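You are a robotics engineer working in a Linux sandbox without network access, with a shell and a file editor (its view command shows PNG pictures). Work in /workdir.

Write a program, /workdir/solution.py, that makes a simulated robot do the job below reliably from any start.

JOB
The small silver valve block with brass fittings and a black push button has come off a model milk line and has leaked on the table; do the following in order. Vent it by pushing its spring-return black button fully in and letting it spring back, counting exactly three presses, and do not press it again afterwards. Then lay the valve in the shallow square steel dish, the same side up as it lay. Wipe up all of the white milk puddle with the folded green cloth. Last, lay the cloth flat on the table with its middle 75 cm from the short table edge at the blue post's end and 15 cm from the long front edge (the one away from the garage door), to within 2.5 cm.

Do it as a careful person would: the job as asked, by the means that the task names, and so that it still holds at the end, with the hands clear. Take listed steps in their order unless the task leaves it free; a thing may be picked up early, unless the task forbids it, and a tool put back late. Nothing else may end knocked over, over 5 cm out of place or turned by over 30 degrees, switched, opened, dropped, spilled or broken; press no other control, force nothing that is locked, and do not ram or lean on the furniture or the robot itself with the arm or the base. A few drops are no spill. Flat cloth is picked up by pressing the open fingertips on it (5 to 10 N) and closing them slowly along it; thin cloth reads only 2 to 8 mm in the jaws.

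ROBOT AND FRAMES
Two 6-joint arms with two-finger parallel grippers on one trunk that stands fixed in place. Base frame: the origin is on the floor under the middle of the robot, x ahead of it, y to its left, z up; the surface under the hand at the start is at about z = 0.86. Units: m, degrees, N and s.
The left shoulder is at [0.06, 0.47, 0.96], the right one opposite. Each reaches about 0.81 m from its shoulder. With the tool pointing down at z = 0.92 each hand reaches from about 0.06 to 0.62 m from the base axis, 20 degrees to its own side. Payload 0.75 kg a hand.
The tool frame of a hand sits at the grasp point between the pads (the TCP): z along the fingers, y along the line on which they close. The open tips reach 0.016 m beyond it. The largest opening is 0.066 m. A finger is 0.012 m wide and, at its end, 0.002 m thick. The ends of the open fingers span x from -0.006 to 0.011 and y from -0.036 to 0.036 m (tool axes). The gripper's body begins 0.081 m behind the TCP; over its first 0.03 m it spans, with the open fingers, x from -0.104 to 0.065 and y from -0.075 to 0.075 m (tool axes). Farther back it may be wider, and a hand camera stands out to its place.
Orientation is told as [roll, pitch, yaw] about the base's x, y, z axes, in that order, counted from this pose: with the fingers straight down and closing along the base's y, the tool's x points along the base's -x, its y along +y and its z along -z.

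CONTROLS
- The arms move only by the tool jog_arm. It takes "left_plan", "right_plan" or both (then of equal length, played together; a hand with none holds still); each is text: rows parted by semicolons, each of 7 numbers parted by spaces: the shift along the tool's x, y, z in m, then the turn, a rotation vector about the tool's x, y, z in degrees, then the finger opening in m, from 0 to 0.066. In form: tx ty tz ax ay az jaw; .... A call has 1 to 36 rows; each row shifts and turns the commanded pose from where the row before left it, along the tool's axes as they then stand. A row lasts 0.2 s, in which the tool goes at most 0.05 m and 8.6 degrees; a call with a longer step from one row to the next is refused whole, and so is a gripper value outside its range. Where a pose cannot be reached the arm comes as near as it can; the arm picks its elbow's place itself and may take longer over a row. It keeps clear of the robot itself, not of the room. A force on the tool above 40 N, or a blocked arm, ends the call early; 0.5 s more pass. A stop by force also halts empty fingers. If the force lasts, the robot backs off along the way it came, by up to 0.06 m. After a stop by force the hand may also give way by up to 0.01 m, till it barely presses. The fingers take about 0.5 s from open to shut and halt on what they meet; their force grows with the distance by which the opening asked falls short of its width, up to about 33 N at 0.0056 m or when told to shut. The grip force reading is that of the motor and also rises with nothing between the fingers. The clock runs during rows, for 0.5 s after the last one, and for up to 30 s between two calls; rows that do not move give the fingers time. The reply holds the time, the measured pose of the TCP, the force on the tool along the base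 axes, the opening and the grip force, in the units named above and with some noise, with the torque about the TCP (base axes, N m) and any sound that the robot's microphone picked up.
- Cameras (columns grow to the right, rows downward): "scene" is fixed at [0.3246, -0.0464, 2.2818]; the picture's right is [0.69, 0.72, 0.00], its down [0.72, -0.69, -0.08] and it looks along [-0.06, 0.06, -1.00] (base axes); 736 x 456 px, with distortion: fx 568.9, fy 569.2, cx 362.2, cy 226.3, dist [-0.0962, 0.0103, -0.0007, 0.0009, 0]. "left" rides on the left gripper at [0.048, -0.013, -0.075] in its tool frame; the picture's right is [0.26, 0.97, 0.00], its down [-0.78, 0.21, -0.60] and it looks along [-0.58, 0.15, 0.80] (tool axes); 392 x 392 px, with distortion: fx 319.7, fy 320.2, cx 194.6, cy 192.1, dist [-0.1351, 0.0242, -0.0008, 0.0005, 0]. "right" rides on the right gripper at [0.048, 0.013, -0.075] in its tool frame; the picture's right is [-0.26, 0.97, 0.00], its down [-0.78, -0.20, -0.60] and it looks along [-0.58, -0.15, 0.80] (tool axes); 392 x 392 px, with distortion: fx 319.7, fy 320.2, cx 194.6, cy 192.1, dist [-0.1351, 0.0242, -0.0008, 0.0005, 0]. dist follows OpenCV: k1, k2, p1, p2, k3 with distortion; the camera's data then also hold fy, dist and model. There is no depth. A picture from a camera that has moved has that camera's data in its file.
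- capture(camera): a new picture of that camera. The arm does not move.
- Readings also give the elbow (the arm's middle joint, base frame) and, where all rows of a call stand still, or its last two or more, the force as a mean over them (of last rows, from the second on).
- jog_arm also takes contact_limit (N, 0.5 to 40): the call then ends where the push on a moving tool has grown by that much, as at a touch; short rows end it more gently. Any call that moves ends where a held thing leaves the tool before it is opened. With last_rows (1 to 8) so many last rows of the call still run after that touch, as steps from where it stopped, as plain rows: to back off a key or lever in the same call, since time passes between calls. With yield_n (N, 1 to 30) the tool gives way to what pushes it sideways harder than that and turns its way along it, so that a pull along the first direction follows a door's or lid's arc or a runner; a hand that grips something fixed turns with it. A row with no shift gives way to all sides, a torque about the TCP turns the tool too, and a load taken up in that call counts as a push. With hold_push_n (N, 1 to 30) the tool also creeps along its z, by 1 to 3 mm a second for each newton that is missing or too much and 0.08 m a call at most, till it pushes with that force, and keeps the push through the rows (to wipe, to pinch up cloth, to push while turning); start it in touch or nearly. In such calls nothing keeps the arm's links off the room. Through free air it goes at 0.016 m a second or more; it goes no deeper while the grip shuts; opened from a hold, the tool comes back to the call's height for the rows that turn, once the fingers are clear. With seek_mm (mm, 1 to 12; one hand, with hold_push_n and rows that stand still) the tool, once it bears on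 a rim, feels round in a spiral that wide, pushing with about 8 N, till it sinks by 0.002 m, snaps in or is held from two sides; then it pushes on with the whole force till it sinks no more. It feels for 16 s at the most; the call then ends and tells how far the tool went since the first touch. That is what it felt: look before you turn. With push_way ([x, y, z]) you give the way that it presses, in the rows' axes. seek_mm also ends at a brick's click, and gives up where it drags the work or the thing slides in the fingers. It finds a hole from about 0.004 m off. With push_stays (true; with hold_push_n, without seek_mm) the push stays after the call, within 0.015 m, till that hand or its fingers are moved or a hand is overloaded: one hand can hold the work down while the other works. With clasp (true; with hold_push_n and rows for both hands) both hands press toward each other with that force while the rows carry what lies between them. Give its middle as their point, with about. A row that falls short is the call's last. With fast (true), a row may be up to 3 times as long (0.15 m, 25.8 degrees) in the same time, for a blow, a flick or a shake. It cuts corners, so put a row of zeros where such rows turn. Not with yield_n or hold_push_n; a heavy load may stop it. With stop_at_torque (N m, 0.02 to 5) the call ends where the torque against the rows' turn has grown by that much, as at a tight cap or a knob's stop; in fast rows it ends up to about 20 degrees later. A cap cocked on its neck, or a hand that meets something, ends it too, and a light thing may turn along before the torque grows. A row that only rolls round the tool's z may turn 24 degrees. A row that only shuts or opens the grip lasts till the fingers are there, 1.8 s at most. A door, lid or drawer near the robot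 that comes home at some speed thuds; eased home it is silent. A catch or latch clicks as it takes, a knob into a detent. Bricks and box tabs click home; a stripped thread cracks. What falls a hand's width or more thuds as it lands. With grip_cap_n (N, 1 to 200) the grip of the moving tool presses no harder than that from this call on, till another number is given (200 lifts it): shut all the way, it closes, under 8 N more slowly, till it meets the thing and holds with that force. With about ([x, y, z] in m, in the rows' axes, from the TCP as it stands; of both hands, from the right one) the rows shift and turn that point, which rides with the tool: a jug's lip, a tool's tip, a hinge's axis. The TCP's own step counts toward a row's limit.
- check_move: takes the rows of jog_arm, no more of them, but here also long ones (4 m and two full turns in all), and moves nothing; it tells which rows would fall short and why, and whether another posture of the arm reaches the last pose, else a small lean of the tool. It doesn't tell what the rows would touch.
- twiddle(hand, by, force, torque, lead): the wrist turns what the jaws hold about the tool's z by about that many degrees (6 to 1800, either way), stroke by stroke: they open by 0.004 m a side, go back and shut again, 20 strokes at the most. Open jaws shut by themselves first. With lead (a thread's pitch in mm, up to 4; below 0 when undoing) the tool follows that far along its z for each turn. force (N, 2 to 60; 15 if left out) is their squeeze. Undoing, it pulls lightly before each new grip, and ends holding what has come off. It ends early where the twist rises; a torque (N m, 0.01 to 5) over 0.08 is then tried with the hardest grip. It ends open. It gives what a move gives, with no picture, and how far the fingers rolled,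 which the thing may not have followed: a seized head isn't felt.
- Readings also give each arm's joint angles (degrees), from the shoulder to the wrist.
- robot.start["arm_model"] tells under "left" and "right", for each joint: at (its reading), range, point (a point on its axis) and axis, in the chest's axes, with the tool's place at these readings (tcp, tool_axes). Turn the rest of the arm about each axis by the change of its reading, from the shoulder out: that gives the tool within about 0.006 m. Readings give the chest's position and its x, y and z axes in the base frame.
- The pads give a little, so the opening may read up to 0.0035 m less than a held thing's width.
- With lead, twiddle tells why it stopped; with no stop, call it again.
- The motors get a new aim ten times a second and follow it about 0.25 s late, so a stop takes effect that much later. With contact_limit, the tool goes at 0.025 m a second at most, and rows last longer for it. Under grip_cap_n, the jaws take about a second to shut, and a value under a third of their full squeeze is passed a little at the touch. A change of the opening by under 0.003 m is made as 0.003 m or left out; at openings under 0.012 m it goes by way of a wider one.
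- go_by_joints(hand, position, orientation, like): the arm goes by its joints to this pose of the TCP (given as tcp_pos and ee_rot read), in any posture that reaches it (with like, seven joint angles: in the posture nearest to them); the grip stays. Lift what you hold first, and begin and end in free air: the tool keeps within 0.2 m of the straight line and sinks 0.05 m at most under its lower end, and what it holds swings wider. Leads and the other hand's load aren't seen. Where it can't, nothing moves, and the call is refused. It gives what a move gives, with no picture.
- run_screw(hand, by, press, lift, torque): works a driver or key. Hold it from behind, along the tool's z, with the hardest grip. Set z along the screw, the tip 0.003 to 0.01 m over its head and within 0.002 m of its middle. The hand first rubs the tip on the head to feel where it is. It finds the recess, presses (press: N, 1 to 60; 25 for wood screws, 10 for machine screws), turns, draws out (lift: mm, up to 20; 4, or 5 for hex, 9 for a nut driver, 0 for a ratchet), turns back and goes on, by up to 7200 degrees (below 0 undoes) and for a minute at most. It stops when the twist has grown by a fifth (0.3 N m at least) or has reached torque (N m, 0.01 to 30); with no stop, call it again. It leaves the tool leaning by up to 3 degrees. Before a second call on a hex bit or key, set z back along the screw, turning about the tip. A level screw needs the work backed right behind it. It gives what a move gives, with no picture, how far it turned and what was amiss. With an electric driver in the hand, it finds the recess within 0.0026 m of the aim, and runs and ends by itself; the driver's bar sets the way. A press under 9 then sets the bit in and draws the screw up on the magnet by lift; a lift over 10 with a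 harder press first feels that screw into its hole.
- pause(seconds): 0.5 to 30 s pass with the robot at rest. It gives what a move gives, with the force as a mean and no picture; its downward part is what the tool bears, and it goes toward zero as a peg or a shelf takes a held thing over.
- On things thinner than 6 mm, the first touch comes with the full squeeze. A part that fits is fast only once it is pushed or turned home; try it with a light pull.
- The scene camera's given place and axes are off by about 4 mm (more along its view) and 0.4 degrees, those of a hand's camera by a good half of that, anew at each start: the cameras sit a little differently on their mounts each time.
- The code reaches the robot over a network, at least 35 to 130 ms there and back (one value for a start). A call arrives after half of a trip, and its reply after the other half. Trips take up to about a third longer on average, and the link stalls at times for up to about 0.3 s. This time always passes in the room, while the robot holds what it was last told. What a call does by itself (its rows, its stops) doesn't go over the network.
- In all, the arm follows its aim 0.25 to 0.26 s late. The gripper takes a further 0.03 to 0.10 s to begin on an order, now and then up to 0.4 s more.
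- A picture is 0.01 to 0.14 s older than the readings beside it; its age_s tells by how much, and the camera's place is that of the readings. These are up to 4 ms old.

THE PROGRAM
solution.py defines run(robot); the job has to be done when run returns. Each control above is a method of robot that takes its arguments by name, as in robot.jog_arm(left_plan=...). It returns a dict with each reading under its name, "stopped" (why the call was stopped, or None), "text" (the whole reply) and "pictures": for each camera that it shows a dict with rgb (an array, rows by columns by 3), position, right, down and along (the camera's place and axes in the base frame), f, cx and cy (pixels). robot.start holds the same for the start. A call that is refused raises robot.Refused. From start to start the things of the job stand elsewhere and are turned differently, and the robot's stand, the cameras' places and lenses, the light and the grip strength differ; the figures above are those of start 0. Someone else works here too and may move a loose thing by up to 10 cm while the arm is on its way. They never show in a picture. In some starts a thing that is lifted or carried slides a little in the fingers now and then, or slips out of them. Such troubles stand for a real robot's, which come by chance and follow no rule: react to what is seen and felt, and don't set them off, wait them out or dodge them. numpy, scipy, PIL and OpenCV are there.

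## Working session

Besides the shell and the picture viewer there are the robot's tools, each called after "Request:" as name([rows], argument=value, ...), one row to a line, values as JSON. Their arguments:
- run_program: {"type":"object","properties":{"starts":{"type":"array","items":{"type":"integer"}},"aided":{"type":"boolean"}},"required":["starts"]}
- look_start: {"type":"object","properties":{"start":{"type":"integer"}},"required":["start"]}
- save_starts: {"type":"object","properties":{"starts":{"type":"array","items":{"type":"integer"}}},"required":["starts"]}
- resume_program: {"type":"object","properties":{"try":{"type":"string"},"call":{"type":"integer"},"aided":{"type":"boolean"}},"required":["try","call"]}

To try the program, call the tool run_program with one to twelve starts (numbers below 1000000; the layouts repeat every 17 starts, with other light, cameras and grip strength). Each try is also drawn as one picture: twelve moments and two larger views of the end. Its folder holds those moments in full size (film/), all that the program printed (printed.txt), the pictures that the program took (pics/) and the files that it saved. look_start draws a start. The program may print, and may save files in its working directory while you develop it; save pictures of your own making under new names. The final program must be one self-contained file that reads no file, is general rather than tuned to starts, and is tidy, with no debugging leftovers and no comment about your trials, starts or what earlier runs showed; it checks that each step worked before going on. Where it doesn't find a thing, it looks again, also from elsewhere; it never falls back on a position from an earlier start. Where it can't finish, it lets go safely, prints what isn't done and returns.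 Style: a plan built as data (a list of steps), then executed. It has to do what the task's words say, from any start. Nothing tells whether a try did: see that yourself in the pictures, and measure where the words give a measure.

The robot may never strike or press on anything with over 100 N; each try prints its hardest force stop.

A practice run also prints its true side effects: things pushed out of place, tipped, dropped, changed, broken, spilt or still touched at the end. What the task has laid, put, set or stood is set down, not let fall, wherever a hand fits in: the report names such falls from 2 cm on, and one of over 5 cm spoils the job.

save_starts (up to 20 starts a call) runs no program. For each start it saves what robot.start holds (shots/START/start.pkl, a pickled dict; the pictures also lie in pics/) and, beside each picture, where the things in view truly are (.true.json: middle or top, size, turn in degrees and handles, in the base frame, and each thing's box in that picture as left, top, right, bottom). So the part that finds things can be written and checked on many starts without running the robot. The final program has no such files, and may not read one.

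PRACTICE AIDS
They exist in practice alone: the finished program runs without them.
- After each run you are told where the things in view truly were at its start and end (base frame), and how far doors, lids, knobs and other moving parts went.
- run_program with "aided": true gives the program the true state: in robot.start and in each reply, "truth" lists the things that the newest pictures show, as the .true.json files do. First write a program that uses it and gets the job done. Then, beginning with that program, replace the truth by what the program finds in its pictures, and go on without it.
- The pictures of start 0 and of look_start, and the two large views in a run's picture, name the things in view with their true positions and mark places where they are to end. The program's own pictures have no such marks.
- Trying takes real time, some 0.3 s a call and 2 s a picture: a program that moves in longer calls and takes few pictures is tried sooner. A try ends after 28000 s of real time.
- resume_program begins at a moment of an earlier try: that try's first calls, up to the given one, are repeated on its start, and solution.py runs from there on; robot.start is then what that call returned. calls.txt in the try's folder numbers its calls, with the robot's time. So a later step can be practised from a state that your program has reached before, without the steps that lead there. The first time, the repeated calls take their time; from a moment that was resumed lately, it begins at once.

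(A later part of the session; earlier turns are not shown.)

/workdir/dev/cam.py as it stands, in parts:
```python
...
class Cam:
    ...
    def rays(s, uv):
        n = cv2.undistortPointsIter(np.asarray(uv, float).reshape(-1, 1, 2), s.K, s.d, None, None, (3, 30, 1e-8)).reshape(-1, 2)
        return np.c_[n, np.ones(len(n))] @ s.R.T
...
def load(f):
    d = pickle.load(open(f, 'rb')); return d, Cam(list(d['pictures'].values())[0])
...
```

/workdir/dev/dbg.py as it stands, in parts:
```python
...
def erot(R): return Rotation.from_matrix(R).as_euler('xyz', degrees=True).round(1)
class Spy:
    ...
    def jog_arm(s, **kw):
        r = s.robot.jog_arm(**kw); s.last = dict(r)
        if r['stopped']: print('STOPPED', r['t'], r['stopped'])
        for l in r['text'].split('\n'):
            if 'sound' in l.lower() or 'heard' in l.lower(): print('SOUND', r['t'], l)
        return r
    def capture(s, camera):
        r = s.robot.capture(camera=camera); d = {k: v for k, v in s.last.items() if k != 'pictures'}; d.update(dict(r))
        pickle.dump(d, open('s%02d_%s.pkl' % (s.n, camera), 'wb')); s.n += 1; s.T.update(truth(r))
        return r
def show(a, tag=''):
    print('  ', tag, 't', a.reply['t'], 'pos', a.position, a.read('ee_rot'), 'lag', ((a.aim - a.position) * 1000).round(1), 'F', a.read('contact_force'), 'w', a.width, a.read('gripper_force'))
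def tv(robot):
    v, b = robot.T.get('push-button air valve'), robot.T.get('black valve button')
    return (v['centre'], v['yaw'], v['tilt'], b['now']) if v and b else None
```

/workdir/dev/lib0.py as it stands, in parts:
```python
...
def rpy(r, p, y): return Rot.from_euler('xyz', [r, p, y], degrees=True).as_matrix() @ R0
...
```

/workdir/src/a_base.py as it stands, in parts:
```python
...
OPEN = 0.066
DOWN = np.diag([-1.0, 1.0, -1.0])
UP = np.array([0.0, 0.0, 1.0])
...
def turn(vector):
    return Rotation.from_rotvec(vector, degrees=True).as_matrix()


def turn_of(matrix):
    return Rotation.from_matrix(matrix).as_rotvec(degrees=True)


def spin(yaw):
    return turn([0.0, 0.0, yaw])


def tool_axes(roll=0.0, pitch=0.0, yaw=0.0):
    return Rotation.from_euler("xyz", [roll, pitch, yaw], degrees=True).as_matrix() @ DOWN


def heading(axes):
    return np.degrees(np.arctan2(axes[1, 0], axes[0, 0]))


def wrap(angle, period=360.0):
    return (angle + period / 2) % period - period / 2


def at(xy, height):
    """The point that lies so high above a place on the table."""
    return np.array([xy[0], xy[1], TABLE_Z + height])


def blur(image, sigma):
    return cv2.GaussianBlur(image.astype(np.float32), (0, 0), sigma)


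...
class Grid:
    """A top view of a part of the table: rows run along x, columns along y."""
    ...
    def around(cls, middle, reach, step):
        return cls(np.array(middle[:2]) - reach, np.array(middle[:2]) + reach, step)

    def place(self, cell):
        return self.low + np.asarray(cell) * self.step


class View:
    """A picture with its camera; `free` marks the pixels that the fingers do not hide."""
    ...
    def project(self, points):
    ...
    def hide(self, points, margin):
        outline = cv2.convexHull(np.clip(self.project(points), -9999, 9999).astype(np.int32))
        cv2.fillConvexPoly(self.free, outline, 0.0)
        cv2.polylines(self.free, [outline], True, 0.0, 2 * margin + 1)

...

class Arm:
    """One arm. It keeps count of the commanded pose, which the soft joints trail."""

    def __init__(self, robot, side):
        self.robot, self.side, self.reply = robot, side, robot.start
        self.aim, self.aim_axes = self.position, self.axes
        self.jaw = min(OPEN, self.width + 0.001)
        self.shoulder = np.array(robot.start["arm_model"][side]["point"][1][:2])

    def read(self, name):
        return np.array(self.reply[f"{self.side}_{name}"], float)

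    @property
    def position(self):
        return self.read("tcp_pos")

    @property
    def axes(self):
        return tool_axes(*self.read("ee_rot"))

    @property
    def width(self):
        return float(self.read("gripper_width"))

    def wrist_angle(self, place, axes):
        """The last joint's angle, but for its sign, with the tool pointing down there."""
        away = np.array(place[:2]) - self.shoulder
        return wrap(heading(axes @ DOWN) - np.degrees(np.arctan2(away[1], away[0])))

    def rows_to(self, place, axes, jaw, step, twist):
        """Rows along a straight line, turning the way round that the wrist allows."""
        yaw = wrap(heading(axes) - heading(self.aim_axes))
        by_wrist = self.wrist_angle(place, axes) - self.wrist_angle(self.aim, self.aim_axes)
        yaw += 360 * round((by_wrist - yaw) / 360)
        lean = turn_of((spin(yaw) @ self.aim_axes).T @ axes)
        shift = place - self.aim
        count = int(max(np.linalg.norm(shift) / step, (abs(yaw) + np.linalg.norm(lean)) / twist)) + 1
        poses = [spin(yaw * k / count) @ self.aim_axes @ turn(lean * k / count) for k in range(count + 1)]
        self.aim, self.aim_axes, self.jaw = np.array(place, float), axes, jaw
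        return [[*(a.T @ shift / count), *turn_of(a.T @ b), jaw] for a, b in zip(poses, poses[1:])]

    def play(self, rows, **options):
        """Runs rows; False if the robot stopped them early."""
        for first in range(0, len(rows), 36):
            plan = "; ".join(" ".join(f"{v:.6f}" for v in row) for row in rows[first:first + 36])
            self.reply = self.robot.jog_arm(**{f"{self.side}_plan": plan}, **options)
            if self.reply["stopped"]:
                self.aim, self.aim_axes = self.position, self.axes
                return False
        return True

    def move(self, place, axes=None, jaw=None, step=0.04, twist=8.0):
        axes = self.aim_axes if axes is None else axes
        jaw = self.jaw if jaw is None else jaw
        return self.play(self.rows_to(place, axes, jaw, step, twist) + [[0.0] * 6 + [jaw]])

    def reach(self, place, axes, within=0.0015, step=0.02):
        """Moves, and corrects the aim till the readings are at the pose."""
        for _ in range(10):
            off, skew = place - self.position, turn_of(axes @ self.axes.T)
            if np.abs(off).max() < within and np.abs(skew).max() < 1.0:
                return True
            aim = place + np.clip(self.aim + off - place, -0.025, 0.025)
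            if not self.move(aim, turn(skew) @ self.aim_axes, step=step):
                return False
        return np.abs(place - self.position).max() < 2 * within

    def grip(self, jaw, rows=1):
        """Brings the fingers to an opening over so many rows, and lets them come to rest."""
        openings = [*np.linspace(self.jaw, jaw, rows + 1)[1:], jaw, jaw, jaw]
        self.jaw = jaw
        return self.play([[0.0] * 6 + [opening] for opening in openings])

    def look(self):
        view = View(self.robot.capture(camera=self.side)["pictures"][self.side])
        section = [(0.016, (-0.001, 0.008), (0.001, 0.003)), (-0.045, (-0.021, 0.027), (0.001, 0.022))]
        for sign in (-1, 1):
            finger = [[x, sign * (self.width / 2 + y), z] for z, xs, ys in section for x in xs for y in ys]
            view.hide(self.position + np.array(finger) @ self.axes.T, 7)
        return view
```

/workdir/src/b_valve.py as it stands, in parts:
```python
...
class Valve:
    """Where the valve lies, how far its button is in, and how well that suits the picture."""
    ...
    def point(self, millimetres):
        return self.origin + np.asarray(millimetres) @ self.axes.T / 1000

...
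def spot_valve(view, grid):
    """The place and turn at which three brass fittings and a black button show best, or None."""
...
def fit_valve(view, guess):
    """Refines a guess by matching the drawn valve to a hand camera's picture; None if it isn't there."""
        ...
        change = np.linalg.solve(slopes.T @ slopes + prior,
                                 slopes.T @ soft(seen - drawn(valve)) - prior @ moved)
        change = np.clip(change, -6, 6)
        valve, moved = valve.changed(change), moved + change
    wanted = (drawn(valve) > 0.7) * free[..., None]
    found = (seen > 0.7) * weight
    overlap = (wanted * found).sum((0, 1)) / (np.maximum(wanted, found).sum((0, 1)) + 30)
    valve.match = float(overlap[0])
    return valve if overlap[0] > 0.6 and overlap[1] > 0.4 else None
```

View /workdir/pics/a.png

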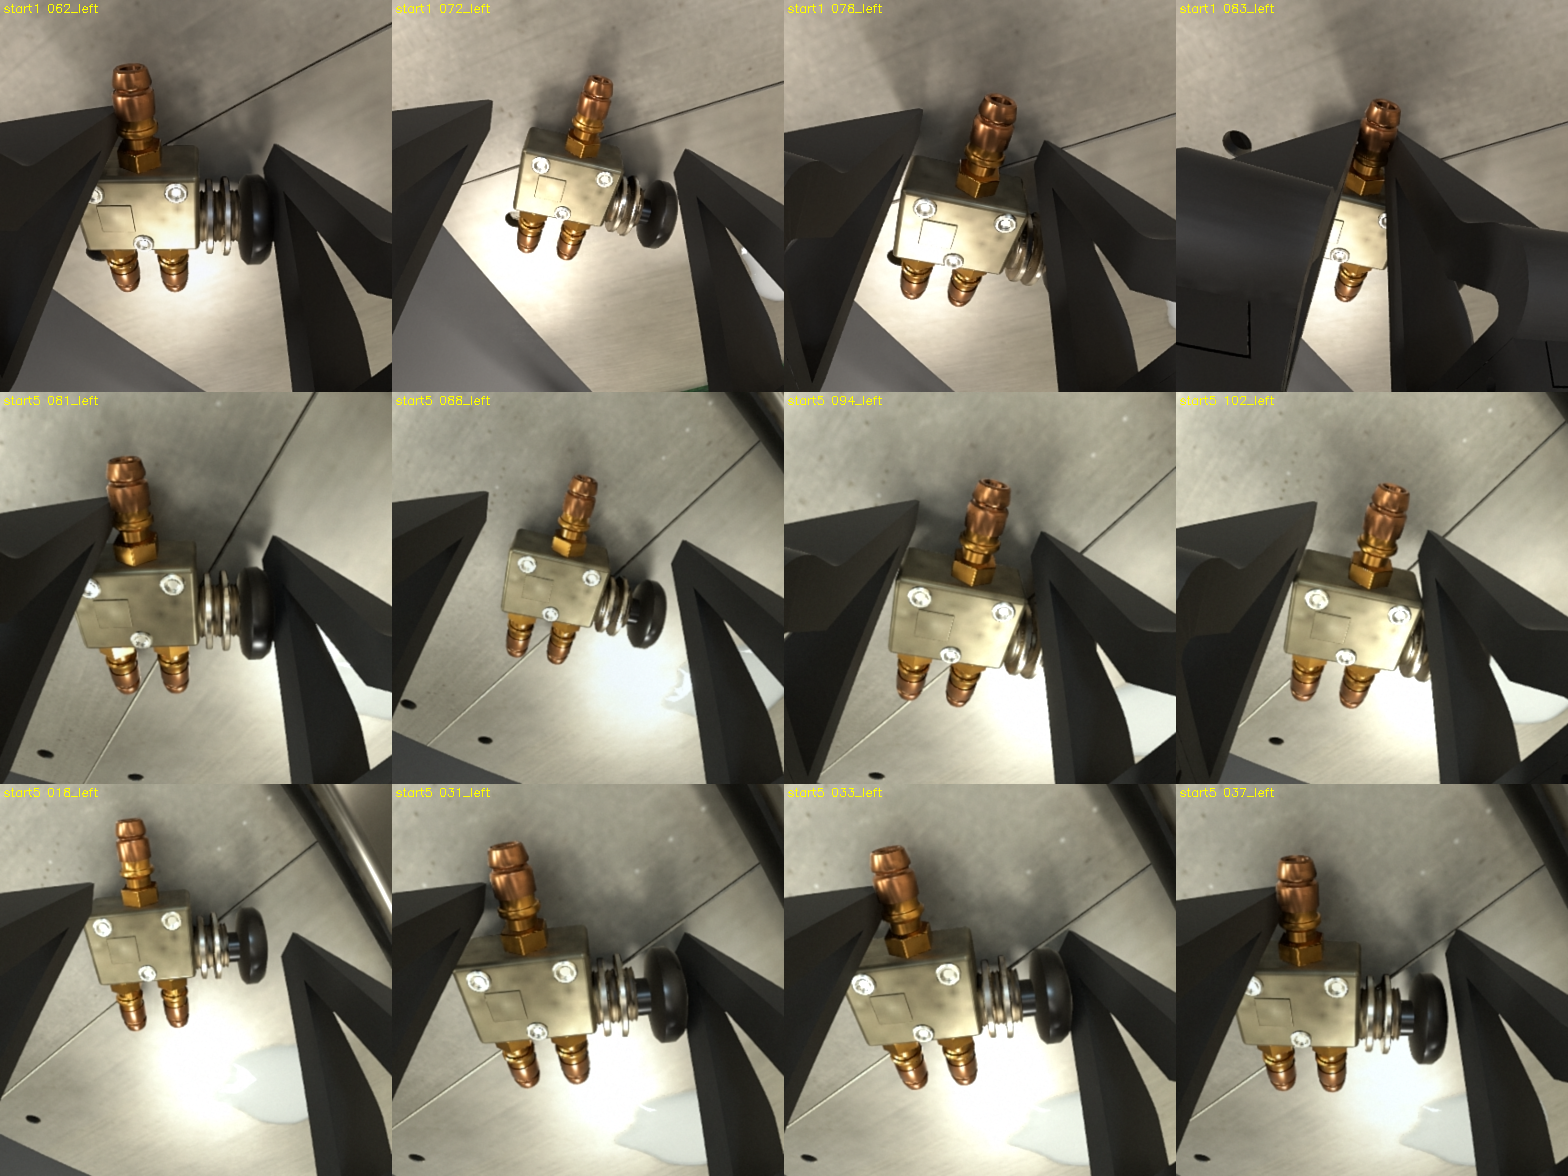

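```bash
cd /workdir; cat > dev/tips.py <<'E'
import sys; sys.path.insert(0,'dev')
from cam import *
from lib0 import rpy
np.set_printoptions(precision=2,suppress=True,linewidth=170)
P=[]
for s in range(37):
    d=pickle.load(open(f'shots/{s}/start.pkl','rb')); c=Cam(d['pictures']['left']); R=rpy(*d['left_ee_rot']); p=np.array(d['left_tcp_pos'])
    g=c.rgb.astype(np.float32).mean(2); out=[]
    for (x,y),way in (((93,99),(1,-1)),((299,149),(0,-1))):
        w=cv2.resize(cv2.GaussianBlur(g,(0,0),0.7)[y-20:y+20,x-20:x+20],None,fx=5,fy=5,interpolation=cv2.INTER_CUBIC)
        lo,hi=np.percentile(w,[6,70]); m=np.argwhere(w<(lo+hi)/2)[:,::-1]; k=m@way; q=m[k>=k.max()-2].mean(0)
        out.append((q+0.5)/5-0.5+[x-20,y-20])
    out=np.array(out); r=c.rays(out)@R; e=R.T@(c.p-p); X=e+r*((0.016-e[2])/r[:,2])[:,None]
    P.append(np.r_[out.ravel(),X[:,:2].ravel()*1000])
P=np.array(P); med=np.median(P,0); ok=(abs(P-med)[:,:4]<12).all(1); print(P[:8],ok.sum(),P[ok].mean(0),P[ok].std(0),abs(P[ok]-P[ok].mean(0)).max(0))
d=pickle.load(open(f'shots/0/start.pkl','rb')); c=Cam(d['pictures']['left']); R=rpy(*d['left_ee_rot']); p=np.array(d['left_tcp_pos']); e=R.T@(c.p-p)
for uv,y in (([[92,123],[75,165],[52,210],[25,265],[0,315]],-0.034),([[288,172],[295,215],[305,280],[320,380]],0.034)):
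    r=c.rays(uv)@R; print((e+r*((y-e[1])/r[:,1])[:,None])*1000)
E
python3 dev/tips.py
```

```text
[[ 97.75  97.41 318.12 138.86   8.47 -33.07  12.98  37.37]
 [ 96.85  99.95 296.21 149.45   7.94 -32.93   7.75  32.27]
 [112.27  98.53 296.77 144.44   9.51 -28.51   9.37  31.58]
 [101.01  95.49 317.   128.8    9.7  -32.09  16.52  35.21]
 [ 91.28  98.53 305.13 128.8    8.08 -34.59  15.4   31.95]
 [ 92.91  99.4  293.53 148.67   7.95 -34.25   7.85  31.23]
 [ 88.59  97.05 296.19 148.44   8.48 -35.71   8.06  31.92]
 [ 98.39 102.45 295.94 151.04   7.25 -32.31   7.16  32.58]] 15 [ 94.55  96.14 301.51 148.23   9.06 -33.84   8.66  33.68] [4.01 4.26 5.53 3.27 1.28 1.25 1.24 1.96] [ 8.12 10.36 10.03  7.55  2.93  2.47  2.95  3.56]
[[ -0.24 -34.    15.74]
 [ -5.5  -34.    -0.96]
 [ -6.62 -34.   -19.32]
 [ -7.54 -34.   -35.56]
 [ -7.44 -34.   -47.2 ]]
[[ -2.52  34.    17.86]
 [ -7.12  34.    -0.15]
 [-12.42  34.   -21.6 ]
 [-17.86  34.   -46.69]]
```

```bash
cd /workdir; python3 - <<'E'
s=open('src/a_base.py').read()
i=s.index('class Arm:')
s=s[:i]+'''class Arm:
    """One arm. It keeps count of the commanded pose, which the soft joints trail."""

    TIP_CORNERS = np.array([[0.0085, -0.0337, 0.016], [0.0085, 0.0337, 0.016]])
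    FINGER = [(0.016, (-0.001, 0.009), (0.001, 0.003)), (0.0, (-0.007, 0.013), (0.001, 0.008)),
              (-0.045, (-0.014, 0.027), (0.001, 0.03))]  # z, its x range, its y range from the pad

    def __init__(self, robot, side):
        self.robot, self.side = robot, side
        self.note(robot.start)
        self.aim, self.aim_axes, self.jaw = self.position, self.axes, OPEN
        self.shoulder = np.array(robot.start["arm_model"][side]["point"][1][:2])
        view = View(robot.start["pictures"][side])
        self.camera_place = self.axes.T @ (view.eye - self.position)
        self.camera_axes = self.axes.T @ view.axes
        self.camera_error = np.zeros(3)
        self.brightest = np.zeros_like(view.free)

    def note(self, reply):
        self.reply = reply
        self.position = np.array(reply[f"{self.side}_tcp_pos"], float)
        self.axes = tool_axes(*reply[f"{self.side}_ee_rot"])
        self.force = np.array(reply[f"{self.side}_contact_force"], float)
        self.width = float(reply[f"{self.side}_gripper_width"])
        self.squeeze = float(reply[f"{self.side}_gripper_force"])

    def wrist_angle(self, place, axes):
        """The last joint's angle, but for its sign, with the tool pointing down there."""
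        away = np.array(place[:2]) - self.shoulder
        return wrap(heading(axes @ DOWN) - np.degrees(np.arctan2(away[1], away[0])))

    def rows_to(self, place, axes, step, twist):
        """Rows along a straight line that ease to a halt, turning the way round that the wrist allows."""
        yaw = wrap(heading(axes) - heading(self.aim_axes))
        by_wrist = self.wrist_angle(place, axes) - self.wrist_angle(self.aim, self.aim_axes)
        yaw += 360 * round((by_wrist - yaw) / 360)
        lean = turn_of((spin(yaw) @ self.aim_axes).T @ axes)
        shift = place - self.aim
        need = max(np.linalg.norm(shift) / step, (abs(yaw) + np.linalg.norm(lean)) / twist)
        shares = np.array([0.5] + [1.0] * int(need) + [0.5, 0.25] if need > 0.5 else [1.0])
        shares /= shares.sum()
        poses = [spin(yaw * done) @ self.aim_axes @ turn(lean * done) for done in np.r_[0, shares.cumsum()]]
        self.aim, self.aim_axes = np.array(place, float), axes
        return [[*(a.T @ shift * share), *turn_of(a.T @ b), self.jaw]
                for a, b, share in zip(poses, poses[1:], shares)]

    def play(self, rows):
        """Runs rows; False if the robot stopped them early."""
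        for first in range(0, len(rows), 36):
            plan = "; ".join(" ".join(f"{v:.6f}" for v in row) for row in rows[first:first + 36])
            self.note(self.robot.jog_arm(**{f"{self.side}_plan": plan}))
            if self.reply["stopped"]:
                self.aim, self.aim_axes = self.position, self.axes
                return False
        return True

    def move(self, place, axes=None, step=0.04, twist=8.0):
        rows = self.rows_to(place, self.aim_axes if axes is None else axes, step, twist)
        return self.play(rows + [[0.0] * 6 + [self.jaw]])

    def reach(self, place, axes, within=0.001, step=0.02):
        """Comes down on a pose from just above it, correcting the aim till the readings are there."""
        for _ in range(10):
            off, skew = place - self.position, turn_of(axes @ self.axes.T)
            if np.abs(off * [1, 1, 0.6]).max() < within and np.abs(skew).max() < 1.0:
                return True
            if np.linalg.norm(off) > 0.015:
                off[2] += 0.004
            aim = place + np.clip(self.aim + off - place, -0.02, 0.02)
            if not self.move(aim, turn(skew) @ self.aim_axes, step):
                return False
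        return np.abs(place - self.position).max() < 2 * within

    def grip(self, jaw, rows=1):
        """Brings the fingers to an opening over so many rows, and lets them come to rest."""
        openings = [*np.linspace(min(self.width, OPEN), jaw, rows + 1)[1:], jaw, jaw]
        self.jaw = jaw
        return self.play([[0.0] * 6 + [opening] for opening in openings])

    def look(self):
        view = View(self.robot.capture(camera=self.side)["pictures"][self.side])
        self.axes = turn(turn_of(view.axes @ self.camera_axes.T))
        self.position = view.eye - self.axes @ self.camera_place
        if self.width > OPEN - 0.0005:
            self.sight_fingertips(view)
        view.eye = view.eye + self.axes @ self.camera_error
        for sign in (-1, 1):
            finger = [[x, sign * (self.width / 2 + y), z] for z, xs, ys in self.FINGER for x in xs for y in ys]
            view.hide(self.position + np.array(finger) @ self.axes.T, 5)
        return view

    def sight_fingertips(self, view):
        """Finds how the camera sits on its mount from the open fingertips, which are dark in every picture."""
        self.brightest = np.maximum(self.brightest, blur(view.rgb.mean(2), 0.7))

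        def pixels(shift):
            return view.project(self.position + (self.TIP_CORNERS + shift) @ self.axes.T)

        seen = []
        for tip, outward in zip(pixels(0), pixels([[0.001, 0.0007, 0], [0.001, -0.0007, 0]]) - pixels(0)):
            x, y = tip.astype(int) - 22
            patch = cv2.resize(self.brightest[y:y + 44, x:x + 44], None, fx=5, fy=5, interpolation=cv2.INTER_CUBIC)
            dark = np.argwhere(patch < np.percentile(patch, [4, 70]).mean())[:, ::-1]
            out = dark @ outward / np.linalg.norm(outward)
            seen.append((dark[out > out.max() - 2].mean(0) - 2) / 5 + [x, y])
        slopes = np.column_stack([(pixels(-0.001 * way) - pixels(0)).ravel() for way in np.eye(3)])
        miss = (np.array(seen) - pixels(0)).ravel()
        error = np.linalg.lstsq(slopes, miss, rcond=None)[0]
        if np.abs(slopes @ error - miss).max() < 2 and np.abs(miss).max() < 19:
            self.camera_error = error / 1000


'''
open('src/a_base.py','w').write(s)
s=open('dev/dbg.py').read()
s=s.replace("a.read('ee_rot')","erot(a.axes @ DOWN)").replace("a.read('contact_force')","a.force").replace("a.read('gripper_force')","a.squeeze")
s+='''
_play = Arm.play
def play(self, rows):
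    r = _play(self, rows)
    with open('moves.txt', 'a') as f: print(self.side, 't', self.reply['t'], 'n', len(rows), 'pos', (self.position * 1000).round(1), erot(self.axes @ DOWN), 'lag', ((self.aim - self.position) * 1000).round(1), turn_of(self.aim_axes @ self.axes.T).round(1), 'F', self.force, 'w', self.width, self.squeeze, 'q', self.reply[self.side + '_joint angles'], file=f)
    return r
Arm.play = play
def grasp_pose(v, spot, skew, h=0.006, flip=0):
    axes = v.axes @ spin(-90 - skew + flip) @ DOWN
    return v.point([*spot, h * 1000]), axes
def see(robot, L, tag, v, spotit=False):
    view = L.look()
    if spotit: v = spot_valve(view, Grid.around(v.origin, 0.16, 0.002))
    w = fit_valve(view, v)
    if w is None: print(tag, 'NO FIT', tv(robot), L.width); return v
    v = w
    print(tag, erot(v.axes), 'stroke %.2f match %.2f' % (v.stroke, v.match), 'tcp in valve', (v.axes.T @ (L.position - v.origin) * 1000).round(1), 'skew %.1f' % wrap(heading(v.axes) - 90 - heading(L.axes @ DOWN), 180), tv(robot), 'w', L.width, L.squeeze)
    return v
'''
open('dev/dbg.py','w').write(s)
s=open('src/b_valve.py').read()
s=s.replace("overlap[0] > 0.6 and overlap[1] > 0.4","overlap[0] > 0.6")
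open('src/b_valve.py','w').write(s)
E
cat > dev/e4.py <<'E'
def run(robot):
    robot = Spy(robot)
    L, A = Arm(robot, 'left'), Arm(robot, 'right')
    A.move(np.array([0.22, -0.66, 1.10]), tool_axes(yaw=-30))
    L.move(np.array([0.30, 0.50, 1.12]), tool_axes(yaw=70)); L.look()
    L.move(np.array([0.02, 0.72, 1.10]), tool_axes(yaw=100))
    robot.capture('scene')
    L.move(np.array([0.30, 0.50, 1.10]), tool_axes(yaw=0))
    D = robot.T['square weighing dish']['centre']
    L.reach(at([D[0] - 0.03, D[1]], 0.10), tool_axes(), 0.005, 0.04); L.look()
    T = robot.T['push-button air valve']; ax = spin(T['yaw'] - 90)
    v = Valve(at(T['centre'], 0.016) - ax @ [0.0265, 0.0048, 0], ax)
    for yaw in (90, 0, -90, -180):
        R = tool_axes(yaw=yaw)
        L.reach(v.point([30, 5, 0]) + (0.10 if yaw == 90 else 0.045) * UP + R[:, 0] * 0.025, R, 0.004); v = see(robot, L, 'yaw%d' % yaw, v, yaw == 90)
        if yaw == 90: L.reach(v.point([30, 5, 0]) + 0.045 * UP + R[:, 0] * 0.025, R, 0.004); v = see(robot, L, 'yaw%d' % yaw, v)
        print((L.camera_error * 1000).round(2))
    for spot, flip, ys in (((21, 40), 0, (38, 35, 33, 31, 29, 27)), ((18.5, -33), 0, (-34, -31, -29, -27, -25, -23))):
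        if abs(L.wrist_angle(*grasp_pose(v, spot, 0, 0.04, flip))) > 165: flip = 180
        print('flip', flip)
        L.reach(*grasp_pose(v, spot, 0, 0.04, flip), 0.002); v = see(robot, L, 'hover', v)
        L.grip(0.052)
        for y in ys:
            L.reach(*grasp_pose(v, (spot[0], y + (5 if flip else 0)), 0, 0.006, flip))
            L.grip(0, 6); w = L.width; L.grip(0.052); v = see(robot, L, 'y%d w%.4f' % (y, w), v)
        L.reach(L.position + 0.04 * UP, L.axes, 0.005); L.grip(OPEN)
E
cat src/a_base.py src/b_valve.py dev/dbg.py dev/e4.py > solution.py
```

```text
(no output)
```

Request:
run_program(starts=[18,22,6], aided=true)

```text
start 18: the program ran to its end; ended at 140 s after 99 calls; force stops 0; side effects: folded cloth was laid on the spill, not wiped over it; picture: runs/010_start18/film.png
truly, at the start (base frame, m): black valve button middle [0.325, 0.094, 0.876], slid to -0.0 (shut 0.0, open 0.004); push-button air valve middle [0.291, 0.106, 0.874], turned 79.0 degrees; weigh dish top [0.245, 0.276, 0.864], turned 5.0 degrees; folded cleaning cloth middle [0.317, -0.261, 0.87], turned -78.0 degrees; table front strip top [0.325, -0.17, 0.86], turned -90.0 degrees; square weighing dish middle [0.245, 0.276, 0.866], turned 5.0 degrees; steel spur gear middle [0.525, -0.305, 0.874], turned -90.0 degrees; set-screw shaft collar middle [0.5, -0.38, 0.867], turned -90.0 degrees; scrubbing brush middle [0.615, -0.315, 0.877], turned -8.0 degrees; bearing inner ring middle [0.621, 0.263, 0.892], turned to 0.0 degrees (shut 0.0, open 360.0); black pillow block bearing middle [0.623, 0.263, 0.893], turned -90.0 degrees; push-type grease gun middle [0.621, -0.405, 0.879], turned 2.0 degrees; dark v-belt sheave middle [0.605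, 0.402, 0.872], turned -90.0 degrees; stainless tank lid middle [0.75, -0.032, 0.891], turned -90.0 degrees
truly, at the end (base frame, m): black valve button middle [0.331, 0.098, 0.876], slid to -0.0 (shut 0.0, open 0.004); push-button air valve middle [0.296, 0.104, 0.874], turned 87.0 degrees; weigh dish top [0.245, 0.276, 0.864], turned 5.0 degrees; folded cleaning cloth middle [0.317, -0.261, 0.87], turned -78.0 degrees; table front strip top [0.325, -0.17, 0.86], turned -90.0 degrees; square weighing dish middle [0.245, 0.276, 0.866], turned 5.0 degrees; bearing inner ring middle [0.621, 0.263, 0.892], turned to 0.0 degrees (shut 0.0, open 360.0); black pillow block bearing middle [0.623, 0.263, 0.893], turned -90.0 degrees; tin with rust-guard oil middle [0.515, -0.495, 0.882], turned -90.0 degrees; stainless rinse pan middle [0.575, -0.642, 0.91], turned -90.0 degrees
truly, parts that move: black valve button slides from 0 (shut) to 4 (open) mm: -0 at the start, -0 to -0 on the way, -0 at the end; bearing inner ring turns from 0 (shut) to 360 (open) degrees: 0 at the start, 0 to 0 on the way, 0 at the end
 valve [ 9.8  0.2 40.4] skew 71.8 ([0.291, 0.106, 0.874], 79.0, 0, -0.0) w 0.066 0.2
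[-1.56 -0.03  0.82]
yaw-90 [ -0.7  -0.5 -17.8] stroke -0.23 match 0.87 tcp in valve [27.2 24.7 48.5] skew -17.9 ([0.291, 0.106, 0.874], 79.0, 0, -0.0) w 0.066 0.1
[-1.55 -0.02  0.74]
yaw-180 [ -3.3  -3.3 -16.2] stroke 0.81 match 0.85 tcp in valve [57.7  5.5 48.8] skew 73.6 ([0.291, 0.106, 0.874], 79.0, 0, -0.0) w 0.066 0.0
[-1.63 -0.06  0.9 ]
flip 0
hover [ -0.5   0.  -17.9] stroke -0.52 match 0.89 tcp in valve [22.4 47.  40.3] skew -1.4 ([0.291, 0.106, 0.874], 79.0, 0, -0.0) w 0.066 0.1
y38 w0.0102 [ -0.7   1.3 -17.9] stroke 0.40 match 0.88 tcp in valve [20.7 36.4  5.3] skew 0.1 ([0.291, 0.106, 0.874], 79.0, 0, -0.0) w 0.052 0.1
y35 w0.0102 [ -1.4   1.5 -17.7] stroke 0.23 match 0.89 tcp in valve [20.7 34.4  6.5] skew 0.4 ([0.291, 0.106, 0.874], 79.0, 0, -0.0) w 0.0517 0.1
y33 w0.0102 [ -1.4   1.1 -17.6] stroke 0.08 match 0.89 tcp in valve [20.9 33.2  5.8] skew -0.1 ([0.291, 0.106, 0.874], 79.0, 0, -0.0) w 0.0517 0.0
y31 w0.0105 [ -1.6   1.8 -17.7] stroke 0.42 match 0.89 tcp in valve [20.6 31.   6.1] skew -0.2 ([0.292, 0.105, 0.874], 79.0, 0, -0.0) w 0.052 0.1
y29 w0.0116 [ -2.3   2.9 -15.8] stroke -1.00 match 0.90 tcp in valve [21.2 29.6  8.5] skew 2.1 ([0.291, 0.105, 0.874], 81.0, 0, -0.0) w 0.0513 0.1
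y27 w0.0354 [ -2.1  -0.7 -17.3] stroke -1.41 match 0.90 tcp in valve [18.3 27.9  4.8] skew -1.6 ([0.293, 0.103, 0.874], 80.0, 0, -0.0) w 0.0524 0.1
flip 0
hover [ -0.9  -2.7 -17.2] stroke 0.47 match 0.85 tcp in valve [ 13.6 -34.9  40. ] skew 0.3 ([0.293, 0.103, 0.874], 80.0, 0, -0.0) w 0.066 0.1
y-34 w0.0303 [  0.4  -1.2 -16.8] stroke 0.64 match 0.86 tcp in valve [ 18.4 -33.7   5.6] skew 0.5 ([0.293, 0.103, 0.874], 80.0, 0, -0.0) w 0.052 0.1
y-31 w0.0303 [ -0.   -1.6 -16.3] stroke 0.54 match 0.85 tcp in valve [ 18.7 -30.8   6.5] skew 0.7 ([0.294, 0.103, 0.874], 81.0, 0, -0.0) w 0.052 0.0
y-29 w0.0303 [  0.1  -1.8 -16.5] stroke 0.77 match 0.85 tcp in valve [ 18.6 -28.6   5.9] skew -0.2 ([0.294, 0.103, 0.874], 81.0, 0, -0.0) w 0.052 0.1
y-27 w0.0306 [  0.   -2.  -15.6] stroke 0.74 match 0.85 tcp in valve [ 18.2 -27.7   6.6] skew 0.9 ([0.295, 0.103, 0.874], 81.0, 0, -0.0) w 0.0517 0.1
y-25 w0.0320 [ -0.3  -1.4 -13.6] stroke 0.47 match 0.86 tcp in valve [ 16.8 -24.2   6.5] skew 1.6 ([0.296, 0.103, 0.874], 83.0, 0, -0.0) w 0.052 0.1
y-23 w0.0343 [-0.4 -1.  -9.9] stroke 0.32 match 0.84 tcp in valve [ 16.4 -23.3   6.5] skew 3.2 ([0.296, 0.104, 0.874], 87.0, 0, -0.0) w 0.0524 0.1

start 22: the program ran to its end; ended at 171 s after 129 calls; force stops 0; side effects: folded cloth was laid on the spill, not wiped over it; picture: runs/010_start22/film.png
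truly, at the start (base frame, m): black valve button middle [0.43, 0.096, 0.876], slid to -0.0 (shut 0.0, open 0.004); push-button air valve middle [0.404, 0.121, 0.874], turned 54.0 degrees; weigh dish top [0.277, 0.357, 0.864], turned -87.0 degrees; folded cleaning cloth middle [0.289, -0.296, 0.87], turned 76.0 degrees; table front strip top [0.325, -0.17, 0.86], turned -90.0 degrees; steel spur gear middle [0.525, -0.305, 0.874], turned -90.0 degrees; set-screw shaft collar middle [0.5, -0.38, 0.867], turned -90.0 degrees; scrubbing brush middle [0.615, -0.315, 0.877], turned -8.0 degrees; split coupling cover middle [0.61, 0.526, 0.892], turned -90.0 degrees; push-type grease gun middle [0.621, -0.405, 0.879], turned 2.0 degrees; tin with rust-guard oil middle [0.515, -0.495, 0.882], turned -90.0 degrees; square weighing dish middle [0.277, 0.357, 0.866], turned -87.0 degrees
truly, at the end (base frame, m): black valve button middle [0.422, 0.168, 0.876], slid to -0.0 (shut 0.0, open 0.004); push-button air valve middle [0.408, 0.2, 0.874], turned 31.0 degrees; folded cleaning cloth middle [0.289, -0.296, 0.87], turned 76.0 degrees; table front strip top [0.325, -0.17, 0.86], turned -90.0 degrees; square weighing dish middle [0.277, 0.357, 0.866], turned -87.0 degrees; bearing inner ring middle [0.621, 0.263, 0.892], turned to 0.0 degrees (shut 0.0, open 360.0); black pillow block bearing middle [0.623, 0.263, 0.893], turned -90.0 degrees; dark v-belt sheave middle [0.605, 0.402, 0.872], turned -90.0 degrees; brass terminal plate middle [0.769, 0.079, 0.894], turned -90.0 degrees; stainless tank lid middle [0.75, -0.032, 0.891], turned -90.0 degrees; corroded stub shaft middle [0.765, 0.189, 0.874], turned -90.0 degrees; tin with rust-guard oil middle [0.515,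 -0.495, 0.882], turned -90.0 degrees; polished stepped shaft middle [0.672, 0.377, 0.873], turned -90.0 degrees; stainless rinse pan middle [0.575, -0.642, 0.91], turned -90.0 degrees; steel spur gear middle [0.525, -0.305, 0.874], turned -90.0 degrees; flanged bronze bush middle [0.812, 0.066, 0.896], turned -82.0 degrees
truly, parts that move: black valve button slides from 0 (shut) to 4 (open) mm: -0 at the start, -0 to -0 on the way, -0 at the end; bearing inner ring turns from 0 (shut) to 360 (open) degrees: 0 at the start, 0 to 0 on the way, 0 at the end; short puller jaw turns from -4 (shut) to 45 (open) degrees: -0 at the start, -0 to -0 on the way, -0 at the end; long puller jaw turns from -4 (shut) to 45 (open) degrees: -0 at the start, -0 to -0 on the way, -0 at the end
yaw90 [ -5.8   3.3 -36.9] stroke 0.79 match 0.84 tcp in valve [ 44.6 -24.1  99.2] skew -36.9 ([0.404, 0.121, 0.874], 54.0, 0, -0.0) w 0.0661 0.0
yaw90 NO FIT ([0.411, 0.197, 0.874], 40.0, 0, -0.0) 0.0661
[ 2.67  0.71 -1.49]
yaw0 NO FIT ([0.411, 0.197, 0.874], 40.0, 0, -0.0) 0.0661
[ 2.67  0.71 -1.49]
yaw-90 NO FIT ([0.411, 0.197, 0.874], 40.0, 0, -0.0) 0.0661
[ 2.65  0.7  -1.49]
yaw-180 NO FIT ([0.411, 0.197, 0.874], 40.0, 0, -0.0) 0.0661
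[ 2.65  0.7  -1.51]
flip 0
hover NO FIT ([0.411, 0.197, 0.874], 40.0, 0, -0.0) 0.0661
y38 w0.0059 NO FIT ([0.409, 0.197, 0.874], 33.0, 0, -0.0) 0.0507
y35 w0.0000 NO FIT ([0.409, 0.197, 0.874], 33.0, 0, -0.0) 0.0501
y33 w0.0053 NO FIT ([0.408, 0.196, 0.874], 27.0, 0, -0.0) 0.051
y31 w0.0000 NO FIT ([0.41, 0.191, 0.874], 35.0, 0, -0.0) 0.0507
y29 w0.0000 NO FIT ([0.408, 0.2, 0.874], 31.0, 0, -0.0) 0.0504
y27 w0.0000 NO FIT ([0.408, 0.2, 0.874], 31.0, 0, -0.0) 0.051
flip 0
hover NO FIT ([0.408, 0.2, 0.874], 31.0, 0, -0.0) 0.0661
y-34 w0.0000 NO FIT ([0.408, 0.2, 0.874], 31.0, 0, -0.0) 0.0518
y-31 w0.0000 NO FIT ([0.408, 0.2, 0.874], 31.0, 0, -0.0) 0.0521
y-29 w0.0000 NO FIT ([0.408, 0.2, 0.874], 31.0, 0, -0.0) 0.0518
y-27 w0.0000 NO FIT ([0.408, 0.2, 0.874], 31.0, 0, -0.0) 0.0518
y-25 w0.0000 NO FIT ([0.408, 0.2, 0.874], 31.0, 0, -0.0) 0.0518
y-23 w0.0000 NO FIT ([0.408, 0.2, 0.874], 31.0, 0, -0.0) 0.0518

start 6: the program ran to its end; ended at 219 s after 171 calls; force stops 0; side effects: folded cloth was laid on the spill, not wiped over it; picture: runs/010_start6/film.png
truly, at the start (base frame, m): black valve button middle [0.44, 0.101, 0.876], slid to -0.0 (shut 0.0, open 0.004); push-button air valve middle [0.434, 0.065, 0.874], turned 178.0 degrees; weigh dish top [0.347, 0.23, 0.864], turned -72.0 degrees; folded cleaning cloth middle [0.349, -0.326, 0.87], turned -77.0 degrees; table front strip top [0.375, -0.22, 0.86], turned -90.0 degrees; square weighing dish middle [0.347, 0.23, 0.866], turned -72.0 degrees; steel spur gear middle [0.575, -0.355, 0.874], turned -90.0 degrees; set-screw shaft collar middle [0.55, -0.43, 0.867], turned -90.0 degrees; scrubbing brush middle [0.665, -0.365, 0.877], turned -8.0 degrees
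truly, at the end (base frame, m): black valve button middle [0.392, 0.015, 0.876], slid to -0.0 (shut 0.0, open 0.004); push-button air valve middle [0.368, -0.011, 0.874], turned 146.0 degrees; folded cleaning cloth middle [0.349, -0.326, 0.87], turned -77.0 degrees; table front strip top [0.375, -0.22, 0.86], turned -90.0 degrees; square weighing dish middle [0.347, 0.23, 0.866], turned -72.0 degrees; bearing inner ring middle [0.671, 0.213, 0.892], turned to 0.0 degrees (shut 0.0, open 360.0); black pillow block bearing middle [0.673, 0.213, 0.893], turned -90.0 degrees; dark v-belt sheave middle [0.654, 0.352, 0.872], turned -90.0 degrees; stainless tank lid middle [0.8, -0.082, 0.891], turned -90.0 degrees; polished stepped shaft middle [0.722, 0.327, 0.873], turned -90.0 degrees; tin with rust-guard oil middle [0.565, -0.545, 0.882], turned -90.0 degrees; steel spur gear middle [0.575, -0.355, 0.874], turned -90.0 degrees
truly, parts that move: black valve button slides from 0 (shut) to 4 (open) mm: -0 at the start, -0 to -0 on the way, -0 at the end; bearing inner ring turns from 0 (shut) to 360 (open) degrees: 0 at the start, 0 to 0 on the way, 0 at the end
yaw90 [-0.4 -4.  91.5] stroke 0.32 match 0.83 tcp in valve [  6.3   6.8 102.4] skew -88.7 ([0.434, 0.065, 0.874], 178.0, 0, -0.0) w 0.066 0.0
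yaw90 NO FIT ([0.378, 0.029, 0.874], 164.0, 0, -0.0) 0.066
[ 0.21  2.03 -0.02]
yaw0 NO FIT ([0.378, 0.029, 0.874], 164.0, 0, -0.0) 0.066
[ 0.22  2.03 -0.  ]
yaw-90 NO FIT ([0.378, 0.029, 0.874], 164.0, 0, -0.0) 0.066
[0.22 2.03 0.  ]
yaw-180 NO FIT ([0.378, 0.029, 0.874], 164.0, 0, -0.0) 0.066
[ 0.21  2.03 -0.02]
flip 0
hover NO FIT ([0.369, -0.007, 0.874], 148.0, 0, -0.0) 0.066
y38 w0.0000 NO FIT ([0.368, -0.01, 0.874], 146.0, 0, -0.0) 0.0519
y35 w0.0000 NO FIT ([0.368, -0.011, 0.874], 146.0, 0, -0.0) 0.0524
y33 w0.0000 NO FIT ([0.368, -0.011, 0.874], 146.0, 0, -0.0) 0.0525
y31 w0.0000 NO FIT ([0.368, -0.011, 0.874], 146.0, 0, -0.0) 0.0519
y29 w0.0000 NO FIT ([0.368, -0.011, 0.874], 146.0, 0, -0.0) 0.0519
y27 w0.0000 NO FIT ([0.368, -0.011, 0.874], 146.0, 0, -0.0) 0.0517
flip 0
hover NO FIT ([0.368, -0.011, 0.874], 146.0, 0, -0.0) 0.0656
y-34 w0.0000 NO FIT ([0.368, -0.011, 0.874], 146.0, 0, -0.0) 0.0525
y-31 w0.0000 NO FIT ([0.368, -0.011, 0.874], 146.0, 0, -0.0) 0.0519
y-29 w0.0000 NO FIT ([0.368, -0.011, 0.874], 146.0, 0, -0.0) 0.0517
y-27 w0.0000 NO FIT ([0.368, -0.011, 0.874], 146.0, 0, -0.0) 0.0519
y-25 w0.0000 NO FIT ([0.368, -0.011, 0.874], 146.0, 0, -0.0) 0.0519
y-23 w0.0000 NO FIT ([0.368, -0.011, 0.874], 146.0, 0, -0.0) 0.0519
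```

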